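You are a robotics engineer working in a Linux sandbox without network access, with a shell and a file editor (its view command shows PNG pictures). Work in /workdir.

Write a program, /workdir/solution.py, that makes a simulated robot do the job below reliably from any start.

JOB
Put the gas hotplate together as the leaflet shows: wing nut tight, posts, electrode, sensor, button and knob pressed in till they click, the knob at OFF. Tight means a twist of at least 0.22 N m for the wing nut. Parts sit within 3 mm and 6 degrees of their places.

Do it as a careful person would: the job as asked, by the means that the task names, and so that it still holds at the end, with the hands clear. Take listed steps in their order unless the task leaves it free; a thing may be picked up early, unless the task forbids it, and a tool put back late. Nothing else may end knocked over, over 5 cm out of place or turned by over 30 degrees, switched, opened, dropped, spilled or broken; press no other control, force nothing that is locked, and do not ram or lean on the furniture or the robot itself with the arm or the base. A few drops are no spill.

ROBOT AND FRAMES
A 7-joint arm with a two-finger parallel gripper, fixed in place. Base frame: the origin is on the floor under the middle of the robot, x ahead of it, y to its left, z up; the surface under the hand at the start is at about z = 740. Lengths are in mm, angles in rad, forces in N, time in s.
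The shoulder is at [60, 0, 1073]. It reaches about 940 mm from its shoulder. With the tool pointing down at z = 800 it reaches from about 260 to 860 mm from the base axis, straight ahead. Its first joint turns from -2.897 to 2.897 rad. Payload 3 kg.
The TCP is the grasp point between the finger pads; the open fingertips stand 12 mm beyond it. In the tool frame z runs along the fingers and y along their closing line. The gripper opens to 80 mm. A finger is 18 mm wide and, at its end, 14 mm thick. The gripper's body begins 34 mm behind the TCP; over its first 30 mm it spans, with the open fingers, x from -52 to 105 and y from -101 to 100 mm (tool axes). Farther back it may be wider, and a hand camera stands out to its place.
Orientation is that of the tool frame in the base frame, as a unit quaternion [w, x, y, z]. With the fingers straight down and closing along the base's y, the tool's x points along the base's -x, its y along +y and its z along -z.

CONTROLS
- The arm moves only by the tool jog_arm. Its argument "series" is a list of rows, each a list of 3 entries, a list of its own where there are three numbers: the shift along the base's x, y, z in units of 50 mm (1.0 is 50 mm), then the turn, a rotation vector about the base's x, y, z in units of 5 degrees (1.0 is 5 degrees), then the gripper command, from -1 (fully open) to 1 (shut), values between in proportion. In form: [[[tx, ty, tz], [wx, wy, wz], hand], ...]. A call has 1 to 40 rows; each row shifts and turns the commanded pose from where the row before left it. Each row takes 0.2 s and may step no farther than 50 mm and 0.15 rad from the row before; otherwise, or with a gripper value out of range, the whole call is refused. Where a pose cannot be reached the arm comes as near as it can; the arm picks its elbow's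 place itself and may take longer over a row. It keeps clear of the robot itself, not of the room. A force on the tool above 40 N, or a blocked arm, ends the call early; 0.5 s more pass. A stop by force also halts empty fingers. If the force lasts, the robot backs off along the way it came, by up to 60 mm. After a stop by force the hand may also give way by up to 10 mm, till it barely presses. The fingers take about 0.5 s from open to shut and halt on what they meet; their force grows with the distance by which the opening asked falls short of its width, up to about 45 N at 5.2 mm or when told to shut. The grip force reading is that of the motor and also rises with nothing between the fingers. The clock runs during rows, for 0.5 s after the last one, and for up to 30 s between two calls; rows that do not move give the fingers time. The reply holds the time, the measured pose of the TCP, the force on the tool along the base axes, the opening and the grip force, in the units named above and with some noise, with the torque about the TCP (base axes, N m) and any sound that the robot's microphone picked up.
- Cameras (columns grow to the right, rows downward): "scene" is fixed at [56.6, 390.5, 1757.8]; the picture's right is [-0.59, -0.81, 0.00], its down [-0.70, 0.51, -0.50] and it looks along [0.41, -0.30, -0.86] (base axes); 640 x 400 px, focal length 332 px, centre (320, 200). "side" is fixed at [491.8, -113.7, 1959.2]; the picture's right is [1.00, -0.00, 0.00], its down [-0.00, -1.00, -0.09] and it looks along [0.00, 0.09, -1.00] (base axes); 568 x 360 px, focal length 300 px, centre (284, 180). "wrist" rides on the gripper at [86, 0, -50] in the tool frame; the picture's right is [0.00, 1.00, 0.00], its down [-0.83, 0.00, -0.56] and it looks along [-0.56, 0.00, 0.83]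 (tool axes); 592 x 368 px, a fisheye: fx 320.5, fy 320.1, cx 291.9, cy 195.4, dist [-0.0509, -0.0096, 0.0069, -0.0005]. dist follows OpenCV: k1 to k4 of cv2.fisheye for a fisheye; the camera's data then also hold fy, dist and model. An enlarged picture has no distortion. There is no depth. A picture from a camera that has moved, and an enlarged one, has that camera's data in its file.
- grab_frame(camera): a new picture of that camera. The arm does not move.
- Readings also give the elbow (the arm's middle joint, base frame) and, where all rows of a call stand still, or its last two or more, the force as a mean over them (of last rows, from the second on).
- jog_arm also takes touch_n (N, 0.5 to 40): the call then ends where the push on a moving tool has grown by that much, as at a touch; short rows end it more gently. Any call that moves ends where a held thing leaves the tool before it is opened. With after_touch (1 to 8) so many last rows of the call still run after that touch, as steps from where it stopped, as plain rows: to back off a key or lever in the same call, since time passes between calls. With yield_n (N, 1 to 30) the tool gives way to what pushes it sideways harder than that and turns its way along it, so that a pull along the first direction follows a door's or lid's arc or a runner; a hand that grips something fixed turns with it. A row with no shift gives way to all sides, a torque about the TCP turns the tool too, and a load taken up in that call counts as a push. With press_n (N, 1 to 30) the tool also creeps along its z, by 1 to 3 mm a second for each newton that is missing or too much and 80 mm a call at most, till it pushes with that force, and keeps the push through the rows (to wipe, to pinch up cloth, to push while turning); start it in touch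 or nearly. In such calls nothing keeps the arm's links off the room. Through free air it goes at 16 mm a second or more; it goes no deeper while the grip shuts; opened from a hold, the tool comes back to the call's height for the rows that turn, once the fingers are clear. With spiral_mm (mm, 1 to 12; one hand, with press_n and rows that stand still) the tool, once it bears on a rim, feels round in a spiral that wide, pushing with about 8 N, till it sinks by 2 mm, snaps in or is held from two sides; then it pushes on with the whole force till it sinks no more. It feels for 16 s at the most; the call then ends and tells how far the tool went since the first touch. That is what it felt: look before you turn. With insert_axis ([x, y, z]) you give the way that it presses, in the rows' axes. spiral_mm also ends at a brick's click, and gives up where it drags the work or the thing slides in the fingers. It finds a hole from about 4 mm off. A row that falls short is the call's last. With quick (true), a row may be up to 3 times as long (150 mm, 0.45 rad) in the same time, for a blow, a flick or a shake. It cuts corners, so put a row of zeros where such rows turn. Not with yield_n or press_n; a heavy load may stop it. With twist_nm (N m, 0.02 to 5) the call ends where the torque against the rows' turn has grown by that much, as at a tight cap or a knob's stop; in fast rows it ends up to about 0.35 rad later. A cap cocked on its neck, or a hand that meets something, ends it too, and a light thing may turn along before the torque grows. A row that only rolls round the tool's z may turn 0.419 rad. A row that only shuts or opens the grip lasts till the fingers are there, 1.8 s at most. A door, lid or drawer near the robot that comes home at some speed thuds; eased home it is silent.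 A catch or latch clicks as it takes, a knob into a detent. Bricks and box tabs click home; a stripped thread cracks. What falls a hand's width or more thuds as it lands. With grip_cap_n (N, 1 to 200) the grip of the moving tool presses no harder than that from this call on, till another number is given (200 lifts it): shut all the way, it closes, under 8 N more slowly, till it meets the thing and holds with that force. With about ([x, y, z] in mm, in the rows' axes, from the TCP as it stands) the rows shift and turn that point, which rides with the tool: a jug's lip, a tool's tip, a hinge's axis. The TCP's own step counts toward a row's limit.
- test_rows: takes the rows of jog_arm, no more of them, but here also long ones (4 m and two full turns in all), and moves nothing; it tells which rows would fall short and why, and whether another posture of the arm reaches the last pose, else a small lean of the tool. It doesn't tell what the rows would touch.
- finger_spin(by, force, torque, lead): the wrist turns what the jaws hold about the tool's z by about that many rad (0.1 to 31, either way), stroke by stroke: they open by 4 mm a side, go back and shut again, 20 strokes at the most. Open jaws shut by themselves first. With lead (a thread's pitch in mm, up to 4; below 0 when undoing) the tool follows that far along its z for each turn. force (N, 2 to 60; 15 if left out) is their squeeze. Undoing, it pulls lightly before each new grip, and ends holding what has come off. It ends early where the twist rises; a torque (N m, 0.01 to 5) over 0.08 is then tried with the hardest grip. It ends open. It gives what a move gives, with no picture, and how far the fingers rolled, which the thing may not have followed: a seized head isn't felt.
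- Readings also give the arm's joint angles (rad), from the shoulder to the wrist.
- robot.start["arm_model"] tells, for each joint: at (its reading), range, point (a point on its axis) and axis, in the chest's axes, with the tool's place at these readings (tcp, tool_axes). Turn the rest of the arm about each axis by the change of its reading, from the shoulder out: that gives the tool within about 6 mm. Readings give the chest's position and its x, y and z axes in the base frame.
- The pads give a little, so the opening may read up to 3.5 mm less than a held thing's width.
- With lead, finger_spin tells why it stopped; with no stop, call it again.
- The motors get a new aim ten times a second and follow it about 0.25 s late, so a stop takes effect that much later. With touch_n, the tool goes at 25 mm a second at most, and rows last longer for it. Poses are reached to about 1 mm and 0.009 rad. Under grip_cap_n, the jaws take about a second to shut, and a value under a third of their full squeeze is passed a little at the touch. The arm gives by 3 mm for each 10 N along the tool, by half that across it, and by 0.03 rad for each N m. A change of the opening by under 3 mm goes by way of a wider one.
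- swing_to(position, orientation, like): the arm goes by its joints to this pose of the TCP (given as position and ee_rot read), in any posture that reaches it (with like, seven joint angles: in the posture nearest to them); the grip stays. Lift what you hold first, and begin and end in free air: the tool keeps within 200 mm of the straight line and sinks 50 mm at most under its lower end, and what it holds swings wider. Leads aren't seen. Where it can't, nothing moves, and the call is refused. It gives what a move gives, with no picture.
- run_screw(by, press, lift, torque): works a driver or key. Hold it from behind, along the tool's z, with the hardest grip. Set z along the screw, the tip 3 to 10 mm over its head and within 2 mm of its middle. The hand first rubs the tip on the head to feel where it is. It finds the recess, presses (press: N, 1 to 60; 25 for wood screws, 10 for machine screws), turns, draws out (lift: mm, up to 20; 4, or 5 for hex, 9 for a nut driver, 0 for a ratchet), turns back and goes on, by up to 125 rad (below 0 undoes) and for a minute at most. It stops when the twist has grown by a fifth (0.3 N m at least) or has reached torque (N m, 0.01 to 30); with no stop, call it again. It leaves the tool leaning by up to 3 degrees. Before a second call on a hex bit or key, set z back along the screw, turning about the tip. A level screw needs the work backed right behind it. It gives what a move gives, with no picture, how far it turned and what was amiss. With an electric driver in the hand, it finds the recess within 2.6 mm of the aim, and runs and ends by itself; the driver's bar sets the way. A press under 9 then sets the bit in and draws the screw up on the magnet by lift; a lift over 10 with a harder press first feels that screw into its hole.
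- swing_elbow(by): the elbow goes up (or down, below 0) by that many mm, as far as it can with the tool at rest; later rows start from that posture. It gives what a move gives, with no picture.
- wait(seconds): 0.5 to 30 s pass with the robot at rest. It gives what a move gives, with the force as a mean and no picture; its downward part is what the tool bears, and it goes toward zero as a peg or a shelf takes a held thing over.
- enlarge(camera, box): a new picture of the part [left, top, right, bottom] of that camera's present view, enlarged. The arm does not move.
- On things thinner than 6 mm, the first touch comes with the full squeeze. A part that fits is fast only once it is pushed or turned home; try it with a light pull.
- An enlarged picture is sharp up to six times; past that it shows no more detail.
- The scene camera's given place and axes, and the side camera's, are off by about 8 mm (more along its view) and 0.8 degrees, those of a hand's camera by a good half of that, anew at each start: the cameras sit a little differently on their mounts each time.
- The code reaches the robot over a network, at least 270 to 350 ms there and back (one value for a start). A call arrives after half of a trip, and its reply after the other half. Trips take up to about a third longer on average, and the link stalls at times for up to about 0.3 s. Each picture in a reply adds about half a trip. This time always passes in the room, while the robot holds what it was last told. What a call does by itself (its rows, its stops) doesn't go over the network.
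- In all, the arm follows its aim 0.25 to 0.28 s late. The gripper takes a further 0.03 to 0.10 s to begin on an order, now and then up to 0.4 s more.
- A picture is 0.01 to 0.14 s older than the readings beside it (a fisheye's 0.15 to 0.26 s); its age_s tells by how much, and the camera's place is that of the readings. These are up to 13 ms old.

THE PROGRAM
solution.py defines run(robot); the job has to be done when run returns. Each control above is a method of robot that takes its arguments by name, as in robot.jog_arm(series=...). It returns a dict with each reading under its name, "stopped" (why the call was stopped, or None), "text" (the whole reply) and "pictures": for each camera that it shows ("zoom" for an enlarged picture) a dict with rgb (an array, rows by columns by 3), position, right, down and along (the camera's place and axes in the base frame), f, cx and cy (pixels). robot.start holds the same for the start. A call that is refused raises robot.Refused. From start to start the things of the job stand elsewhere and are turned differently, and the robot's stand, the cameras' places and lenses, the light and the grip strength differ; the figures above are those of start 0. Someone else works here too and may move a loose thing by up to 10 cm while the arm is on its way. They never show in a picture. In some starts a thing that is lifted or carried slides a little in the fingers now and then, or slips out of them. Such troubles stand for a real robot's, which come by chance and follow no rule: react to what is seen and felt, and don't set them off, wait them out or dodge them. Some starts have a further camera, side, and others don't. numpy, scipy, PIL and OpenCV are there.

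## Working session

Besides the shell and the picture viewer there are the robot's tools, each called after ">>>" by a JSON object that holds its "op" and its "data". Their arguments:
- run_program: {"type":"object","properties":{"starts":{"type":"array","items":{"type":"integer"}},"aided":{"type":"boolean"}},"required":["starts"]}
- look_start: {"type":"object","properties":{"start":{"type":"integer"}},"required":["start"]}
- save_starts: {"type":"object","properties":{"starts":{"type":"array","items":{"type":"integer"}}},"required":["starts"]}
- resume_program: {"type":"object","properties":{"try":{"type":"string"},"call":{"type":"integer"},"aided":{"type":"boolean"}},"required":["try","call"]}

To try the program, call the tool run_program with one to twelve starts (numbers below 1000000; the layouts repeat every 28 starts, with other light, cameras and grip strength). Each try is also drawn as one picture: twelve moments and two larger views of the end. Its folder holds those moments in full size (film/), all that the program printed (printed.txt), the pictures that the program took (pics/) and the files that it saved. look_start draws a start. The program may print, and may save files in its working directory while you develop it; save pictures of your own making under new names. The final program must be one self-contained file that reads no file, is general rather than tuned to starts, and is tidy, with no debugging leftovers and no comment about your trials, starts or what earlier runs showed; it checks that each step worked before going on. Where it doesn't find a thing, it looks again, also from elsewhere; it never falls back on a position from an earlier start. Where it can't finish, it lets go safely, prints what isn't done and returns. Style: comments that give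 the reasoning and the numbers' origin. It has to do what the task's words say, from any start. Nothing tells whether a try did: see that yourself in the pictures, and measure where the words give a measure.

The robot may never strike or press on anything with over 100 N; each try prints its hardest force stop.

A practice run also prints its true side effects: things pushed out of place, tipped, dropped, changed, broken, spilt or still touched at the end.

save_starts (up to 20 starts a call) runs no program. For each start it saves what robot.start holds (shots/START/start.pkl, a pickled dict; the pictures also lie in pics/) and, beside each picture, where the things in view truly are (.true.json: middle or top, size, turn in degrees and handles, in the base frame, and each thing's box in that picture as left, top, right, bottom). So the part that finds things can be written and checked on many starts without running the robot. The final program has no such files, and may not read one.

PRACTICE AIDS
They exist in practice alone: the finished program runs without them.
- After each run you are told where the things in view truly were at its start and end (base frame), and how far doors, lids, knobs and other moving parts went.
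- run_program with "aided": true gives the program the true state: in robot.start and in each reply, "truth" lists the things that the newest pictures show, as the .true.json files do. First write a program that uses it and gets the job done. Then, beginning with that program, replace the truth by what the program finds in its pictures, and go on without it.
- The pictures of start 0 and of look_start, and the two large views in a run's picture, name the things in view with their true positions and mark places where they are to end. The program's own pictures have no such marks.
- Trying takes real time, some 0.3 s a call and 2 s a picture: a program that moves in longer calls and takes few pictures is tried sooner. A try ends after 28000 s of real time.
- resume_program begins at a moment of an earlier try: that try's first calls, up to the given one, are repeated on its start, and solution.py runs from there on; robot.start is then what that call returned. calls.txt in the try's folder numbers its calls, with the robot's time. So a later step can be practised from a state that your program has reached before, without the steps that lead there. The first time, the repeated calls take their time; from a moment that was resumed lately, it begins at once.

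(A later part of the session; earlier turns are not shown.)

```bash
cd /workdir; ls dev dev/src; wc -l dev/src/*.py; cat dev/build.sh; cat dev/src/10_geometry.py dev/src/20_planner.py dev/src/30_hand.py
```

```text
dev:
base0.py
base1.py
build.sh
d1.py
e1.py
e2.py
e3.py
e4.py
e5.py
e6.py
e7.py
e8.py
ehead.py
head.py
last.sh
mont.py
off.py
pics.sh
src
v0.py

dev/src:
10_geometry.py
20_planner.py
30_hand.py
40_vision.py
50_drum.py
60_parts.py
70_scene.py
80_moves.py
85_steps.py
90_run.py
   97 dev/src/10_geometry.py
  147 dev/src/20_planner.py
  131 dev/src/30_hand.py
  272 dev/src/40_vision.py
   56 dev/src/50_drum.py
  193 dev/src/60_parts.py
  254 dev/src/70_scene.py
  125 dev/src/80_moves.py
  188 dev/src/85_steps.py
   20 dev/src/90_run.py
 1483 total
#!/bin/bash
cd /workdir; cat dev/src/*.py $@ > solution.py; python3 -m pyflakes solution.py 2>/dev/null; python3 -c "import ast;ast.parse(open('solution.py').read())"
from collections import namedtuple
from functools import partial

import cv2
import numpy as np
from scipy import ndimage
from scipy.spatial.transform import Rotation

X, Y, Z = np.eye(3)
TABLE = 740.0  # height of the work surface, as the task gives it


class Trouble(Exception):
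    """A step did not work; its caller looks again and retries, or gives up."""


# ---------------------------------------------------------------- geometry
# Poses are 4 x 4 matrices in mm; angles are in degrees unless said otherwise.

def move(x=0.0, y=0.0, z=0.0):
    pose = np.eye(4)
    pose[:3, 3] = x, y, z
    return pose


def turn(axis, degrees):
    pose = np.eye(4)
    pose[:3, :3] = cv2.Rodrigues(np.radians(degrees) * np.asarray(axis, float))[0]
    return pose


def twist(six):
    """The pose of a shift (mm) and a rotation vector (degrees)."""
    return move(*six[:3]) @ turn(six[3:6], 1.0)


def upright(x, y, z, yaw=0.0):
    return move(x, y, z) @ turn(Z, yaw)


def pointing_down(yaw=0.0, pitch=0.0, roll=0.0):
    """Tool orientation; at yaw 0 the camera is on the -x side, and pitch raises it."""
    return turn(Z, yaw) @ turn(Y, pitch) @ turn(X, roll) @ np.diag([-1.0, 1.0, -1.0, 1.0])


def carry(pose, points):
    """Points through one pose, or through each of a stack of poses."""
    points = np.asarray(points, float)
    if pose.ndim == 2:
        return points @ pose[:3, :3].T + pose[:3, 3]
    return points @ pose[:, :3, :3].transpose(0, 2, 1) + pose[:, None, :3, 3]


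def inverse(pose):
    return np.linalg.inv(pose)


def length(vectors):
    return np.linalg.norm(vectors, axis=-1)


def unit(vectors):
    return vectors / (length(vectors)[..., None] + 1e-9)


def polar(radius, bearing):
    return radius * np.cos(np.radians(bearing)), radius * np.sin(np.radians(bearing))


def yaw_of(pose):
    return np.degrees(np.arctan2(pose[1, 0], pose[0, 0]))


def tilt_of(pose):
    return np.degrees(np.arccos(np.clip(pose[2, 2], -1, 1)))


def wrapped(degrees, period=360):
    return (degrees + period / 2) % period - period / 2


def difference(goal, pose):
    """Shift (mm) and rotation vector (degrees), in base axes, from pose to goal."""
    spin = Rotation.from_matrix(goal[:3, :3] @ pose[:3, :3].T).as_rotvec()
    return goal[:3, 3] - pose[:3, 3], np.degrees(spin)


def shell(low, high, spacing):
    """Points on the faces of a box."""
    axes = [np.linspace(a, b, int(np.ceil((b - a) / spacing)) + 1) for a, b in zip(low, high)]
    faces = []
    for k in range(3):
        ends = [axis[[0, -1]] if j == k else axis for j, axis in enumerate(axes)]
        faces.append(np.stack(np.meshgrid(*ends), -1).reshape(-1, 3))
    return np.unique(np.concatenate(faces), axis=0)


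# ---------------------------------------------------------------- kinematics and clearance

class Kinematics:
    """Forward and inverse kinematics of the arm model, for many postures at once."""

    def __init__(self, start):
        model = start["arm_model"]
        chest = move(*start["chest position"])
        chest[:3, :3] = np.array(start["chest axes"]).T
        self.zero = np.array(model["at"])
        self.low, self.high = np.array(model["range"]).T
        self.points = carry(chest, model["point"])
        self.axes = unit(np.array(model["axis"]) @ chest[:3, :3].T)
        tool = move(*model["tcp"])
        tool[:3, :3] = Rotation.from_matrix(np.array(model["tool_axes"]).T).as_matrix()
        self.tool = chest @ tool

    def forward(self, q):
        """Tool poses, and the point and the axis of each joint."""
        pose = np.tile(np.eye(4), (len(q), 1, 1))
        points, axes = [], []
        for point, axis, angle in zip(self.points, self.axes, (q - self.zero).T):
            points.append(pose[:, :3, :3] @ point + pose[:, :3, 3])
            axes.append(pose[:, :3, :3] @ axis)
            cross = np.cross(np.eye(3), axis)
            joint = np.tile(np.eye(4), (len(q), 1, 1))
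            joint[:, :3, :3] += (np.sin(angle)[:, None, None] * cross
                                 + (1 - np.cos(angle))[:, None, None] * (cross @ cross))
            joint[:, :3, 3] = point - joint[:, :3, :3] @ point
            pose = pose @ joint
        return pose @ self.tool, np.stack(points, 1), np.stack(axes, 1)

    def jacobian(self, q):
        """Tool poses and Jacobians, with 300 mm weighed like one radian."""
        pose, points, axes = self.forward(q)
        linear = np.cross(axes, pose[:, None, :3, 3] - points) / 300
        return pose, np.concatenate([linear, axes], 2).transpose(0, 2, 1)

    def solve(self, goals, q, rounds=40, relax=0.25):
        """Damped least squares from q; the spare freedom backs away from the joints' ends."""
        q = np.array(q, float)
        for k in range(rounds + 1):
            pose, jac = self.jacobian(q)
            spin = Rotation.from_matrix(goals[:, :3, :3] @ pose[:, :3, :3].transpose(0, 2, 1))
            error = np.hstack([(goals[:, :3, 3] - pose[:, :3, 3]) / 300, spin.as_rotvec()])
            if k == rounds:
                return q, length(error) < 0.004
            wish = 2 * (np.maximum(self.low + 0.6 - q, 0) - np.maximum(q - self.high + 0.6, 0))
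            wish[:, 2] -= 0.4 * q[:, 2]  # keeps the elbow up
            wish *= relax if k < rounds - 6 else 0
            rest = error[..., None] - jac @ wish[..., None]
            square = jac @ jac.transpose(0, 2, 1) + 2e-3 * np.eye(6)
            step = wish + (jac.transpose(0, 2, 1) @ np.linalg.solve(square, rest))[..., 0]
            step *= np.minimum(1, 0.5 / (np.abs(step).max(1, keepdims=True) + 1e-9))
            q = np.clip(q + step, self.low, self.high)

    def strain(self, q):
        """Cost of a posture: near a joint's end, near a singular one, or with the elbow low."""
        room = np.minimum(q - self.low, self.high - q).min(1)
        agility = np.linalg.svd(self.jacobian(q)[1], compute_uv=False)[:, -1]
        cost = 12 * np.maximum(0.45 - room, 0) + 20 * np.maximum(0.25 - agility, 0) + 0.5 * q[:, 2] ** 2
        return np.where((room > 0.08) & (agility > 0.07), cost, np.inf)

    def postures(self, goals):
        """The best of a few elbow-up postures for each pose, and its cost (inf: out of reach)."""
        offset = goals[:, :3, 3] - 200 * goals[:, :3, 2] - self.points[0]
        bearing = np.arctan2(offset[:, 1], offset[:, 0])
        yaw = np.arctan2(goals[:, 1, 0] * -1 - goals[:, 0, 1], goals[:, 1, 1] - goals[:, 0, 0])
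        middle = (self.low[6] + self.high[6]) / 2
        seeds = []
        for swivel, extra in ((0, 0), (0.7, 0.7), (-0.7, -0.7)):
            q = np.tile([0, 0.2, swivel, 1.9, 0, 1.0, 0], (len(goals), 1))
            q[:, 0] = bearing - 0.8 * swivel
            q[:, 6] = middle + wrapped(bearing - yaw + extra - middle, 2 * np.pi)
            seeds.append(np.clip(q, self.low, self.high))
        q, solved = self.solve(np.tile(goals, (3, 1, 1)), np.concatenate(seeds))
        cost = np.where(solved, self.strain(q), np.inf).reshape(3, -1)
        best, each = cost.argmin(0), np.arange(len(goals))
        return q.reshape(3, -1, 7)[best, each], cost[best, each]

    def links(self, q):
        """Centres of balls of 60 mm radius that cover the forearm and the wrist."""
        pose, points, axes = self.forward(q)
        elbow, wrist = points[:, 3], points[:, 5]
        balls = [elbow + t * (wrist - elbow) for t in (0, 0.35, 0.7, 1)]
        balls += [wrist + side * axes[:, 5] for side in (-70, 70)]
        balls += [pose[:, :3, 3] - back * pose[:, :3, 2] for back in (130, 200, 250)]
        return pose, np.stack(balls, 1)


# The gripper's body and its camera in the tool frame: the task's figures, with the
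# corners found by touching the table at several leans.
PALM = np.concatenate([shell((-24, -97, -50), (24, 97, -35), 8),
                       shell((-32, -101, -100), (32, 101, -50), 12),
                       shell((-52, -25, -100), (-24, 25, -46), 10),
                       shell((32, -24, -100), (100, 24, -52), 8)])


def finger_points(opening):
    """Both fingers at this opening: 18 mm wide, 14 mm thick at the tip, 26 mm at the root."""
    points = shell((-9, 0, -34), (9, 14, 12), 4.6)
    points[:, 1] *= 1 + (12 - points[:, 2]) / 54
    points[:, 1] += opening / 2
    return np.concatenate([points, points * [1, -1, 1]])


class HeightMap:
    """The highest thing over each 2 mm cell; hands come and go vertically, so that suffices."""
    CELL, CORNER, SIZE = 2.0, np.array([-300.0, -1200.0]), (800, 1200)

    def __init__(self):
        self.heights = np.full(self.SIZE, TABLE, np.float32)
        self.grown = {}

    def cells(self, points):
        index = np.rint((points[..., :2] - self.CORNER) / self.CELL).astype(np.int32)
        return np.clip(index[..., 0], 0, self.SIZE[0] - 1), np.clip(index[..., 1], 0, self.SIZE[1] - 1)

    def add(self, points):
        np.maximum.at(self.heights, self.cells(points), points[:, 2])

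    def places(self):
        return np.dstack([np.indices(self.SIZE).transpose(1, 2, 0) * self.CELL + self.CORNER, self.heights])

    def under(self, points):
        return self.heights[self.cells(points)]

    def clears(self, points, aside, above):
        """For each set of points: are all that far beside and above everything?"""
        if aside not in self.grown:
            size = 2 * int(round(aside / self.CELL)) + 1
            shape = cv2.MORPH_ELLIPSE if aside < 30 else cv2.MORPH_RECT
            self.grown[aside] = cv2.dilate(self.heights, cv2.getStructuringElement(shape, (size, size)))
        return (points[..., 2] - self.grown[aside][self.cells(points)]).min(-1) >= above

    def crowding(self, poses, opening):
        """Cost of the hand's nearness to things at each pose (inf: too near)."""
        fingers = carry(poses, finger_points(opening))
        cost = np.where(self.clears(fingers, 2, 0.8), 2.0 * ~self.clears(fingers, 4, 0.8), np.inf)
        free = np.isfinite(cost)
        if free.any():
            palm = carry(poses[free], PALM)
            extra = 3.0 * ~self.clears(palm, 10, 7) + 1.0 * ~self.clears(palm, 20, 7)
            cost[free] += np.where(self.clears(palm, 6, 3), extra, np.inf)
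        return cost


# ---------------------------------------------------------------- motion

class Hand:
    """The robot's controls, with the pose that it was last told to take."""

    def __init__(self, robot):
        self.robot = robot
        self.kin = Kinematics(robot.start)
        self.opening = 80.0  # as commanded
        self.load = None  # points of the held thing in the tool frame
        self.held_width = 0.0
        self.snapped = False
        self.note(robot.start)
        self.aim = self.pose

    def note(self, reply):
        w, x, y, z = reply["ee_rot"]
        self.pose = move(*reply["position"])
        self.pose[:3, :3] = Rotation.from_quat([x, y, z, w]).as_matrix()
        self.q = np.array(reply["joint angles"])
        self.width = reply["width"]
        self.force = np.array(reply.get("mean force", reply["wrist_force"]))
        self.snapped |= any(line.startswith("heard") and "snap" in line for line in reply["text"].split("\n"))
        if self.load is not None and self.width < self.held_width - 4:
            self.load = None
            self.aim = self.pose
            raise Trouble("the part slipped out of the fingers")
        return reply

    def rows(self, goals, step, settle):
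        """Rows along straight lines through the goals: step mm and step / 6 degrees each at most."""
        rows, start, grip = [], self.aim, 1 - self.opening / 40
        for goal in goals:
            shift, spin = difference(goal, start)
            count = int(np.ceil(max(length(shift) / step, length(spin) / min(8, max(step / 6, 2)), 1e-6)))
            rows += [[(shift / count / 50).tolist(), (spin / count / 5).tolist(), grip]] * count
            start = goal
        return rows + [[[0, 0, 0], [0, 0, 0], grip]] * settle

    def go(self, *goals, step=40, settle=0, **options):
        """Moves in straight lines; True if it got there without a stop."""
        rows = self.rows(goals, step, settle)
        for first in range(0, len(rows), 40):
            reply = self.note(self.robot.jog_arm(series=rows[first:first + 40], **options))
            short = "out of reach" in reply["text"] and length(difference(goals[-1], self.pose)[0]) > 3
            if reply["stopped"] or (short and first + 40 >= len(rows)):
                self.aim = self.pose
                return False
        self.aim = self.pose if "press_n" in options else goals[-1]
        return True

    def rise(self, height, **options):
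        return self.go(move(z=height) @ self.aim, **options)

    def set_opening(self, opening, **options):
        self.opening = float(np.clip(opening, 0, 80))
        self.go(self.aim, settle=1, **options)

    def release(self, opening):
        self.load = None
        self.set_opening(opening)

    def path_is_free(self, world, start, end):
        """Is the straight line in joint space well clear, for the hand, its load and the arm?"""
        count = int(np.abs(end - start).max() / 0.04) + 3
        poses, balls = self.kin.links(np.linspace(start, end, count))
        parts = [PALM[::3], finger_points(max(self.width, self.opening))[::5]]
        points = np.concatenate(parts + ([] if self.load is None else [self.load]))
        return world.clears(carry(poses, points), 20, 20).all() and world.clears(balls, 60, 70).all()

    def swing(self, goal, q):
        """One joint move; halved where swing_to's bounds (200 mm aside, 50 mm down) might bend it."""
        places = self.kin.forward(np.linspace(self.q, q, 9))[0][:, :3, 3]
        aside = length(places - np.linspace(places[0], places[-1], 9)).max()
        if aside < 150 and places[:, 2].min() > min(places[0, 2], places[-1, 2]) - 35:
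            x, y, z, w = Rotation.from_matrix(goal[:3, :3]).as_quat().tolist()
            try:
                reply = self.note(self.robot.swing_to(position=goal[:3, 3].tolist(),
                                                      orientation=[w, x, y, z], like=q.tolist()))
                self.aim = self.pose if reply["stopped"] else goal
                if reply["stopped"]:
                    raise Trouble("the arm was stopped on its way")
                return
            except self.robot.Refused:
                if np.abs(q - self.q).max() < 0.5:  # so short that a straight move is much the same
                    return self.reach(goal)
        half = (self.q + q) / 2
        self.swing(self.kin.forward(half[None])[0][0], half)
        self.swing(goal, q)

    def reach(self, *goals, **options):
        if not self.go(*goals, **options):
            raise Trouble("the hand did not get there")

    def travel(self, world, goal, q):
        """Goes up, across by the joints and down to goal, no higher than the things ask for."""
        ups = np.array([0, 30, 60, 100, 150, 210, 280])
        lifted = []
        for pose, posture in ((self.pose, self.q), (goal, q)):
            chain = [posture]
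            for up in ups[1:]:
                higher, solved = self.kin.solve((move(z=up) @ pose)[None], chain[-1][None], 10, 0)
                if not solved[0]:
                    break
                chain.append(higher[0])
            lifted.append([(up, posture) for up, posture in zip(ups, chain)
                           if self.path_is_free(world, posture, posture)])
        routes = sorted(((a, b) for a in lifted[0] for b in lifted[1]), key=lambda r: r[0][0] + r[1][0])
        for (up, start), (over, end) in routes:
            if self.path_is_free(world, start, end):
                if up and not self.rise(up, step=25):
                    raise Trouble("the hand could not rise")
                self.swing(move(z=over) @ goal, end)
                if over and not self.go(goal, step=25):
                    raise Trouble("the hand could not come down")
                return
        raise Trouble("there is no free way")

    def rate(self, world, poses, opening):
        """Postures and costs for working at these poses and coming down on them from above."""
        cost = world.crowding(poses, opening)
        q = np.zeros((len(poses), 7))
        free = np.isfinite(cost)
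        if free.any():
            q[free], strain = self.kin.postures(poses[free])
            above, solved = self.kin.solve(move(z=70) @ poses[free], q[free], 10, 0)
            clear = world.clears(self.kin.links(q[free])[1], 60, 65)
            cost[free] += np.where(solved & clear, np.maximum(strain, self.kin.strain(above)), np.inf)
        return q, cost
```

```bash
cd /workdir; cat dev/src/40_vision.py dev/src/50_drum.py
```

```text
# ---------------------------------------------------------------- pictures and outline fitting

class View:
    """One wrist picture, with the camera's pose corrected for how it sits on its mount."""

    def __init__(self, picture, mount, hand):
        # Beyond about twice the camera's own scale, an enlargement only makes edges softer.
        scale = min(1, np.ceil(640 / picture["f"] * 16) / 16)
        self.lens = {key: value * scale if key in ("f", "cx", "cy") else value for key, value in picture.items()}
        self.rgb = cv2.resize(np.asarray(picture["rgb"]), None, fx=scale, fy=scale, interpolation=cv2.INTER_AREA)
        # The square root evens out contrast between dark and bright parts.
        self.tone = cv2.GaussianBlur(16 * np.sqrt(self.rgb.astype(np.float32) + 8), (0, 0), 0.7)
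        logs = np.log(cv2.GaussianBlur(self.rgb.astype(np.float32), (0, 0), 0.9) + 4)
        # Coolness, brightness and redness; ratios of colours are the same in light and in shadow.
        self.hues = logs @ np.float32([[-1, 0, 1], [0, 1, 0], [1, -1, 0]]).T
        u, _, vt = np.linalg.svd(np.array([picture["right"], picture["down"], picture["along"]]).T)
        self.nominal = move(*picture["position"])
        self.nominal[:3, :3] = u @ vt
        self.pose = self.nominal @ mount
        self.tool = hand.pose
        self.open = np.zeros(self.rgb.shape[:2], np.uint8)
        self.open[3:-3, 3:-3] = 1
        for finger in np.split(finger_points(hand.width - 2) * [1.15, 1.03, 1], 2):
            self.hide(carry(hand.pose, finger))

    def hide(self, points):
        """Marks what these points enclose in the picture as not to be trusted."""
        hull = cv2.convexHull(np.rint(np.clip(self.project(points), -3000, 3000)).astype(np.int32))
        cv2.fillConvexPoly(self.open, hull, 0)

    def project(self, points):
        x, y, z = np.moveaxis((points - self.pose[:3, 3]) @ self.pose[:3, :3], -1, 0)
        lens = self.lens
        if "dist" in lens:
            radius = np.hypot(x, y) + 1e-9
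            angle = np.minimum(np.arctan2(radius, z), 1.5)
            scale = angle * np.polyval([*lens["dist"][::-1], 1], angle ** 2) / radius
        else:
            scale = 1 / np.maximum(z, 1e-3)
        return np.stack([lens["cx"] - 0.5 + lens["f"] * scale * x,
                         lens["cy"] - 0.5 + lens.get("fy", lens["f"]) * scale * y], -1)

    def sample(self, image, pixels):
        flat = np.clip(pixels, -9, 2000).astype(np.float32).reshape(-1, pixels.shape[-2], 2)
        found = cv2.remap(image, flat, None, cv2.INTER_LINEAR, borderMode=cv2.BORDER_REPLICATE)
        return found.reshape(pixels.shape[:-1] + image.shape[2:])

    def colours(self, points):
        """Coolness, brightness and redness at these points, and which of them are in view."""
        pixels = self.project(points)
        return self.sample(self.hues, pixels), self.sample(self.open, pixels) > 0

    def edges(self, points, tangents, reach, tint):
        """Edges across an outline: its pixels and normals, and each edge's offset and weight.

        With a tint (weights for the hues), only edges with more of that on their left count.
        """
        pixels = self.project(points)
        along = unit(self.project(points + 0.3 * tangents) - pixels)
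        normals = along[:, ::-1] * [-1, 1]
        steps = np.arange(-reach - 1, reach + 1.01, 0.5)
        across = pixels[:, None] + steps[:, None] * normals[:, None]
        image = self.tone if tint is None else self.hues
        profile = sum(self.sample(image, across + k * along[:, None]) for k in (-1.2, 0, 1.2)) / 3
        fall = profile[:, :-2] - profile[:, 2:]
        slope = length(fall) if tint is None else np.maximum(300 * fall @ tint, 0)
        before, here, after = slope[:, :-2], slope[:, 1:-1], slope[:, 2:]
        peak = (here > before) & (here >= after)
        offsets = steps[2:-2] + peak * 0.25 * (before - after) / np.minimum(before - 2 * here + after, -1e-6)
        # Slopes under 12 levels a pixel are mostly grain of the wood or of the picture.
        weights = peak * here ** 2 / (here ** 2 + 12 ** 2) * np.sqrt(here / 30)
        seen = self.sample(self.open, pixels) > 0
        return pixels[seen], normals[seen], offsets[seen], weights[seen], seen


# Tints: what sets a thing off from the wooden table.
STEEL, DARK, GREY, WARM, BRASS, RED, BRIGHT = np.float32(
    [(1, 0.3, 0), (1, -0.3, 0), (1, 0, 0), (-1, 0, 0), (-0.7, 0.1, -0.6), (0, 0, 0.7), (0, 0.7, 0)])


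def circle(x, y, z, radius, count=24, first=0.0, last=360.0):
    """An outline: rows of a point and its tangent."""
    angles = np.radians(first + (np.arange(count) + 0.5) / count * (last - first))
    cos, sin, zero = np.cos(angles), np.sin(angles), 0 * angles
    return np.stack([x + radius * cos, y + radius * sin, z + zero, -sin, cos, zero], 1)


def segment(start, end, count=8):
    start, end = np.asarray(start, float), np.asarray(end, float)
    share = (np.arange(count)[:, None] + 0.5) / count
    return np.hstack([start + share * (end - start), np.tile(unit(end - start), (count, 1))])


def polygon(corners, count=8):
    return np.vstack([segment(a, b, count) for a, b in zip(corners, np.roll(corners, -1, 0))])


def rectangle(x0, x1, y0, y1, z, count=8):
    return polygon([(x0, y0, z), (x1, y0, z), (x1, y1, z), (x0, y1, z)], count)


def silhouette(eye, radius, low, high, foot=True):
    """An upright cylinder as seen from the eye, anticlockwise: its two flanks and its ends."""
    bearing, distance = np.degrees(np.arctan2(eye[1], eye[0])), np.hypot(eye[0], eye[1])
    half = np.degrees(np.arccos(min(radius / distance, 1)))
    near, far = (bearing - half, bearing + half), (bearing + half, bearing + 360 - half)
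    parts = [circle(0, 0, high, radius, 12, *(far if eye[2] > high else near[::-1]))]
    if distance > 1.5 * radius and distance > 0.1 * eye[2]:
        left, right = (polar(radius, side) for side in near)
        parts += [segment((*right, low), (*right, high)), segment((*left, high), (*left, low))]
        if foot:
            parts.append(circle(0, 0, low, radius, 8, *(near if eye[2] > low else far[::-1])))
    return np.vstack(parts)


def placed(pose, outline):
    return np.hstack([carry(pose, outline[:, :3]), outline[:, 3:] @ pose[:3, :3].T])


def reverse(outline):
    return outline * [1, 1, 1, -1, -1, -1]


def box_edges(eye, low, high, rounding, creases=False, spacing=6.0):
    """The silhouette of a box with rounded edges; with creases, also the edges between lit faces."""
    centre, core = np.add(low, high) / 2, np.subtract(high, low) / 2 - rounding
    axes, lines = np.eye(3), []
    for k in range(3):
        i, j = (k + 1) % 3, (k + 2) % 3
        for a, b in ((1, 1), (1, -1), (-1, 1), (-1, -1)):
            first, second = a * axes[i], b * axes[j]
            middle = centre + first * core[i] + second * core[j]
            u, v = (eye - middle) @ first, (eye - middle) @ second
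            if u * v < 0 or (creases and u > 0):
                middle = middle + rounding * unit(abs(v) * first + abs(u) * second if u * v < 0 else first + second)
                count = int(np.clip(2 * core[k] / spacing, 4, 30))
                lines.append(segment(middle - core[k] * axes[k], middle + core[k] * axes[k], count))
    return np.vstack(lines)


def behind_box(eye, points, low, high):
    """Which points does a box hide from the eye?"""
    with np.errstate(divide="ignore", invalid="ignore"):
        hits = (np.array([low, high])[:, None] - points) / (eye - points)
    return np.maximum(hits.min(0).max(1), 0) < np.minimum(hits.max(0).min(1), 1)


FLAT = (30, 30, 0.01, 0.01, 0.01, 20)  # how far a thing lying on a known level may differ from the guess
FINE = (6, 4, 2.5, 1.5, 1, 0.7)


def fit(views, outline, pose, slack=FLAT, sigmas=FINE, tint=None, mount=None):
    """Moves a pose until its outline lies on edges in all views.

    outline(eye) gives the edges that can be seen from there, in the thing's own frame.
    Each point is drawn to the edges within about sigma pixels, with sigma shrinking.
    Returns the pose and the share of the outline that found an edge; with a mount
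    given, that is adjusted as well and returned third.
    """
    spread = np.r_[slack, (8, 8, 8, 1, 1, 1)][:6 if mount is None else 12]
    total, support = np.zeros(len(spread)), 0.0
    for sigma in sigmas:
        rows = []
        for view in views:
            points, tangents = np.hsplit(placed(pose, outline(carry(inverse(pose), view.pose[:3, 3]))), 2)
            pixels, normals, offsets, weights, seen = view.edges(points, tangents, np.ceil(2.5 * sigma + 1), tint)
            points = points[seen]
            pull = np.stack([((view.project(points + 0.1 * axis) - pixels) * normals).sum(1) * 10
                             for axis in (X, Y, Z)], 1)
            frames = [(pose, 1)] + ([] if mount is None else [(view.pose, -1)])
            jac = [sign * part @ frame[:3, :3] for frame, sign in frames
                   for part in (pull, np.radians(np.cross(points - frame[:3, 3], pull)))]
            rows.append((np.hstack(jac), offsets, weights))
        jac, offsets, weights = (np.concatenate(part) for part in zip(*rows))
        if len(jac) < 8:
            support = 0.0
            break
        change = np.zeros(len(spread))
        for _ in range(6):
            near = weights * np.exp(-0.5 * ((offsets - (jac @ change)[:, None]) / sigma) ** 2)
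            mass = near.sum(1)
            target, trust = (near * offsets).sum(1) / (mass + 1e-9), mass / (mass + 0.15)
            normal = (jac.T * trust) @ jac / sigma ** 2 + np.diag(spread ** -2.0)
            change = np.linalg.solve(normal, (jac.T * trust) @ target / sigma ** 2 - total / spread ** 2)
        total, support, pose = total + change, trust.mean(), pose @ twist(change)
        if mount is not None:
            mount = mount @ twist(change[6:])
            for view in views:
                view.pose = view.nominal @ mount
    return (pose, support) if mount is None else (pose, support, mount)


def spot(view, shape, tint, yaws, centre, reach, cell=2.0, least=0.33):
    """Poses near centre where a level outline lies on edges of its tint, the best first.

    The picture is redrawn as if seen from straight above, at the outline's height, and the
    outline is laid on it everywhere, at each of the yaws.
    """
    steps = np.arange(-reach, reach + cell, cell)
    x, y = np.meshgrid(centre[0] + steps, centre[1] + steps)
    hues, seen = view.colours(np.stack([x, y, np.full(x.shape, TABLE + shape[0, 2])], -1))
    shade = cv2.GaussianBlur(hues @ tint, (0, 0), 0.9)
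    slopes = np.array([cv2.Sobel(shade, -1, 1, 0), cv2.Sobel(shade, -1, 0, 1)]) / 8
    slopes *= ndimage.binary_erosion(seen, iterations=2) / np.hypot(np.hypot(*slopes), 0.03)
    scores = []
    for yaw in yaws:
        rows = placed(turn(Z, yaw), shape)
        index = np.rint(rows[:, :2] / cell).astype(int)
        half = np.abs(index).max(0)
        score = 0
        for slope, inward in zip(slopes, (-rows[:, 4], rows[:, 3])):
            kernel = np.zeros(2 * half[::-1] + 1, np.float32)
            np.add.at(kernel, tuple((index + half).T[::-1]), inward / len(rows))
            score = score + cv2.filter2D(slope, -1, kernel, borderType=cv2.BORDER_CONSTANT)
        scores.append(score)
    best, which = np.max(scores, 0), np.argmax(scores, 0)
    peaks = np.nonzero((best >= ndimage.maximum_filter(best, int(24 / cell))) & (best > least))
    found = [(best[k], upright(x[k], y[k], TABLE, yaws[which[k]])) for k in zip(*peaks)]
    return sorted(found, key=lambda f: -f[0])


# The wrist camera in the tool frame, from the task's figures.
CAMERA = move(86, 0, -50) @ turn(Y, -34.15) @ turn(Z, 90)


class Eye:
    """Takes wrist pictures from chosen sides."""

    def __init__(self, hand):
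        self.hand = hand
        self.mount = np.eye(4)

    def picture(self, target=None, radius=None):
        """The whole picture, or an enlarged one that holds a ball of that radius round the target."""
        robot = self.hand.robot
        if target is None:
            return View(robot.grab_frame(camera="wrist")["pictures"]["wrist"], self.mount, self.hand)
        lens = robot.start["pictures"]["wrist"]
        x, y, z = carry(inverse(self.hand.pose @ CAMERA @ self.mount), target)
        scale = lens["f"] * np.arctan2(np.hypot(x, y), z) / (np.hypot(x, y) + 1e-9)
        height, width = lens["rgb"].shape[:2]
        half = int(np.clip(lens["f"] * np.arctan2(radius, length(np.array([x, y, z]))), 50, height // 2 - 1))
        u = int(np.clip(lens["cx"] + scale * x, half, width - half))
        v = int(np.clip(lens["cy"] + scale * y, half, height - half))
        reply = robot.enlarge(camera="wrist", box=[u - half, v - half, u + half, v + half])
        return View(reply["pictures"]["zoom"], self.mount, self.hand)

    def aim(self, world, target, distance, sides, yaws=range(0, 360, 20), blind=False):
        """Points the camera at the target from the first of these sides that is easy and has a free view.

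        A side is a bearing and a tilt off the vertical. Returns the one taken.
        """
        best = None
        for rank, (bearing, tilt) in enumerate(sides):
            frame = move(*target) @ turn((*polar(1, bearing + 90), 0), tilt)
            if not (blind or world.clears(carry(frame, np.outer(np.arange(30, distance, 4), Z)), 4, 0)):
                continue
            back = move(*(-CAMERA[:3, 3] - distance * CAMERA[:3, 2]))
            poses = np.array([frame @ pointing_down(yaw, 34.15) @ back for yaw in yaws])
            q, cost = self.hand.kin.postures(poses)
            cost += 0.5 * length(q - self.hand.q) + rank
            for k in np.argsort(cost):
                if cost[k] < (best[0] if best else np.inf) and self.hand.path_is_free(world, q[k], q[k]):
                    best = cost[k], poses[k], q[k], (bearing, tilt)
            if best and best[0] < rank + 2.5:
                break
        if not best:
            raise Trouble("the camera cannot be brought there")
        self.hand.travel(world, best[1], best[2])
        return best[3]


# ---------------------------------------------------------------- the drum
# Sizes of all parts were measured in close-ups. The drum's frame stands on the table under
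# its stud, with x pointing away from the control box; heights count from the table.

WHITE_SOCKET, COPPER_SOCKET = polar(72, 180), polar(72, -60)
POST_SOCKETS = [polar(118, bearing) for bearing in (0, -120, 120)]
ARM_BEARINGS = (30, -30, 90, -90, 150, -150)
SPARK_STEM, VALVE_SHAFT = (-172.5, -34.0), (-172.5, 25.0)
RIM = circle(0, 0, 77, 133.5, 72)
PANEL = rectangle(-211.5, -142.2, -61.5, 61.5, 59.2, 12)


def drum_outline(eye):
    """Rim, control panel and the mouths of those sockets that the wall does not hide."""
    parts = [circle(*WHITE_SOCKET, 40.4, 9, 16), circle(*WHITE_SOCKET, 39.9, 3.5, 10),
             circle(*COPPER_SOCKET, 40.4, 9, 16), circle(*COPPER_SOCKET, 39.9, 2.5, 10)]
    for socket in POST_SOCKETS:
        parts += [circle(*socket, 34, 11, 16), circle(*socket, 33.5, 4.1, 10)]
    inside = np.vstack(parts + [PANEL])
    at_rim = inside[:, :3] + (eye - inside[:, :3]) * (77 - inside[:, 2:3]) / (eye[2] - inside[:, 2:3])
    visible = (length(at_rim[:, :2]) < 133) == (length(inside[:, :2]) < 133)
    return np.vstack([inside[visible], RIM[::2]])


def spot_drum(view):
    """The drum in a wide picture: a rim-sized ring with a white panel beside it; or None."""
    panel = shell((-203, -53, 59), (-150, 53, 59), 12)
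    found = []
    for _, guess in spot(view, circle(0, 0, 77, 133.5, 200), GREY, [0], (600, 0), 800, 2.5, 0.15)[:6]:
        poses = np.array([guess @ turn(Z, yaw) for yaw in range(0, 360, 2)])
        hues, seen = view.colours(carry(poses, panel))
        whiteness = ndimage.gaussian_filter1d((hues @ [1, 1, 0] * seen).mean(1), 1.5, mode="wrap")
        found.append(fit([view], drum_outline, poses[whiteness.argmax()], sigmas=(3, 2, 1.5, 1, 0.7)))
    pose, support = max(found, key=lambda f: f[1], default=(None, 0))
    return pose if support > 0.4 else None


def column(radius, low, high, inner=0.0):
    """Points on an upright cylinder, or on a tube."""
    points = shell((-radius, -radius, low), (radius, radius, high), 1.4)
    points[:, :2] *= np.minimum(1, radius / (length(points[:, :2]) + 1e-9))[:, None]
    return points[length(points[:, :2]) >= inner]


# Wall, floor, stud, control box, gas nipple, saddles, sockets and stems.
DRUM_SOLID = np.vstack(
    [column(136, 78, 78, 132), column(133, 23, 23), column(5, 88, 88),
     shell((-212, -62, 60), (-130, 62, 60), 1.4), shell((-172, -86, 45), (-158, -60, 45), 1.4)]
    + [carry(turn(Z, bearing), shell((94, -13, 66), (108, 13, 66), 1.4)) for bearing in ARM_BEARINGS]
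    + [column(10, 42, 42) + (*socket, 0) for socket in (WHITE_SOCKET, COPPER_SOCKET)]
    + [column(11, 36, 36) + (*socket, 0) for socket in POST_SOCKETS]
    + [column(5, 73, 73) + (*stem, 0) for stem in (SPARK_STEM, VALVE_SHAFT)])
DRUM_HULLS = (np.vstack([circle(0, 0, z, 137, 40)[:, :3] for z in (10, 79)]),
              shell((-214, -64, 15), (-130, 64, 61), 200), shell((-174, -90, 28), (-156, -60, 47), 200))
```

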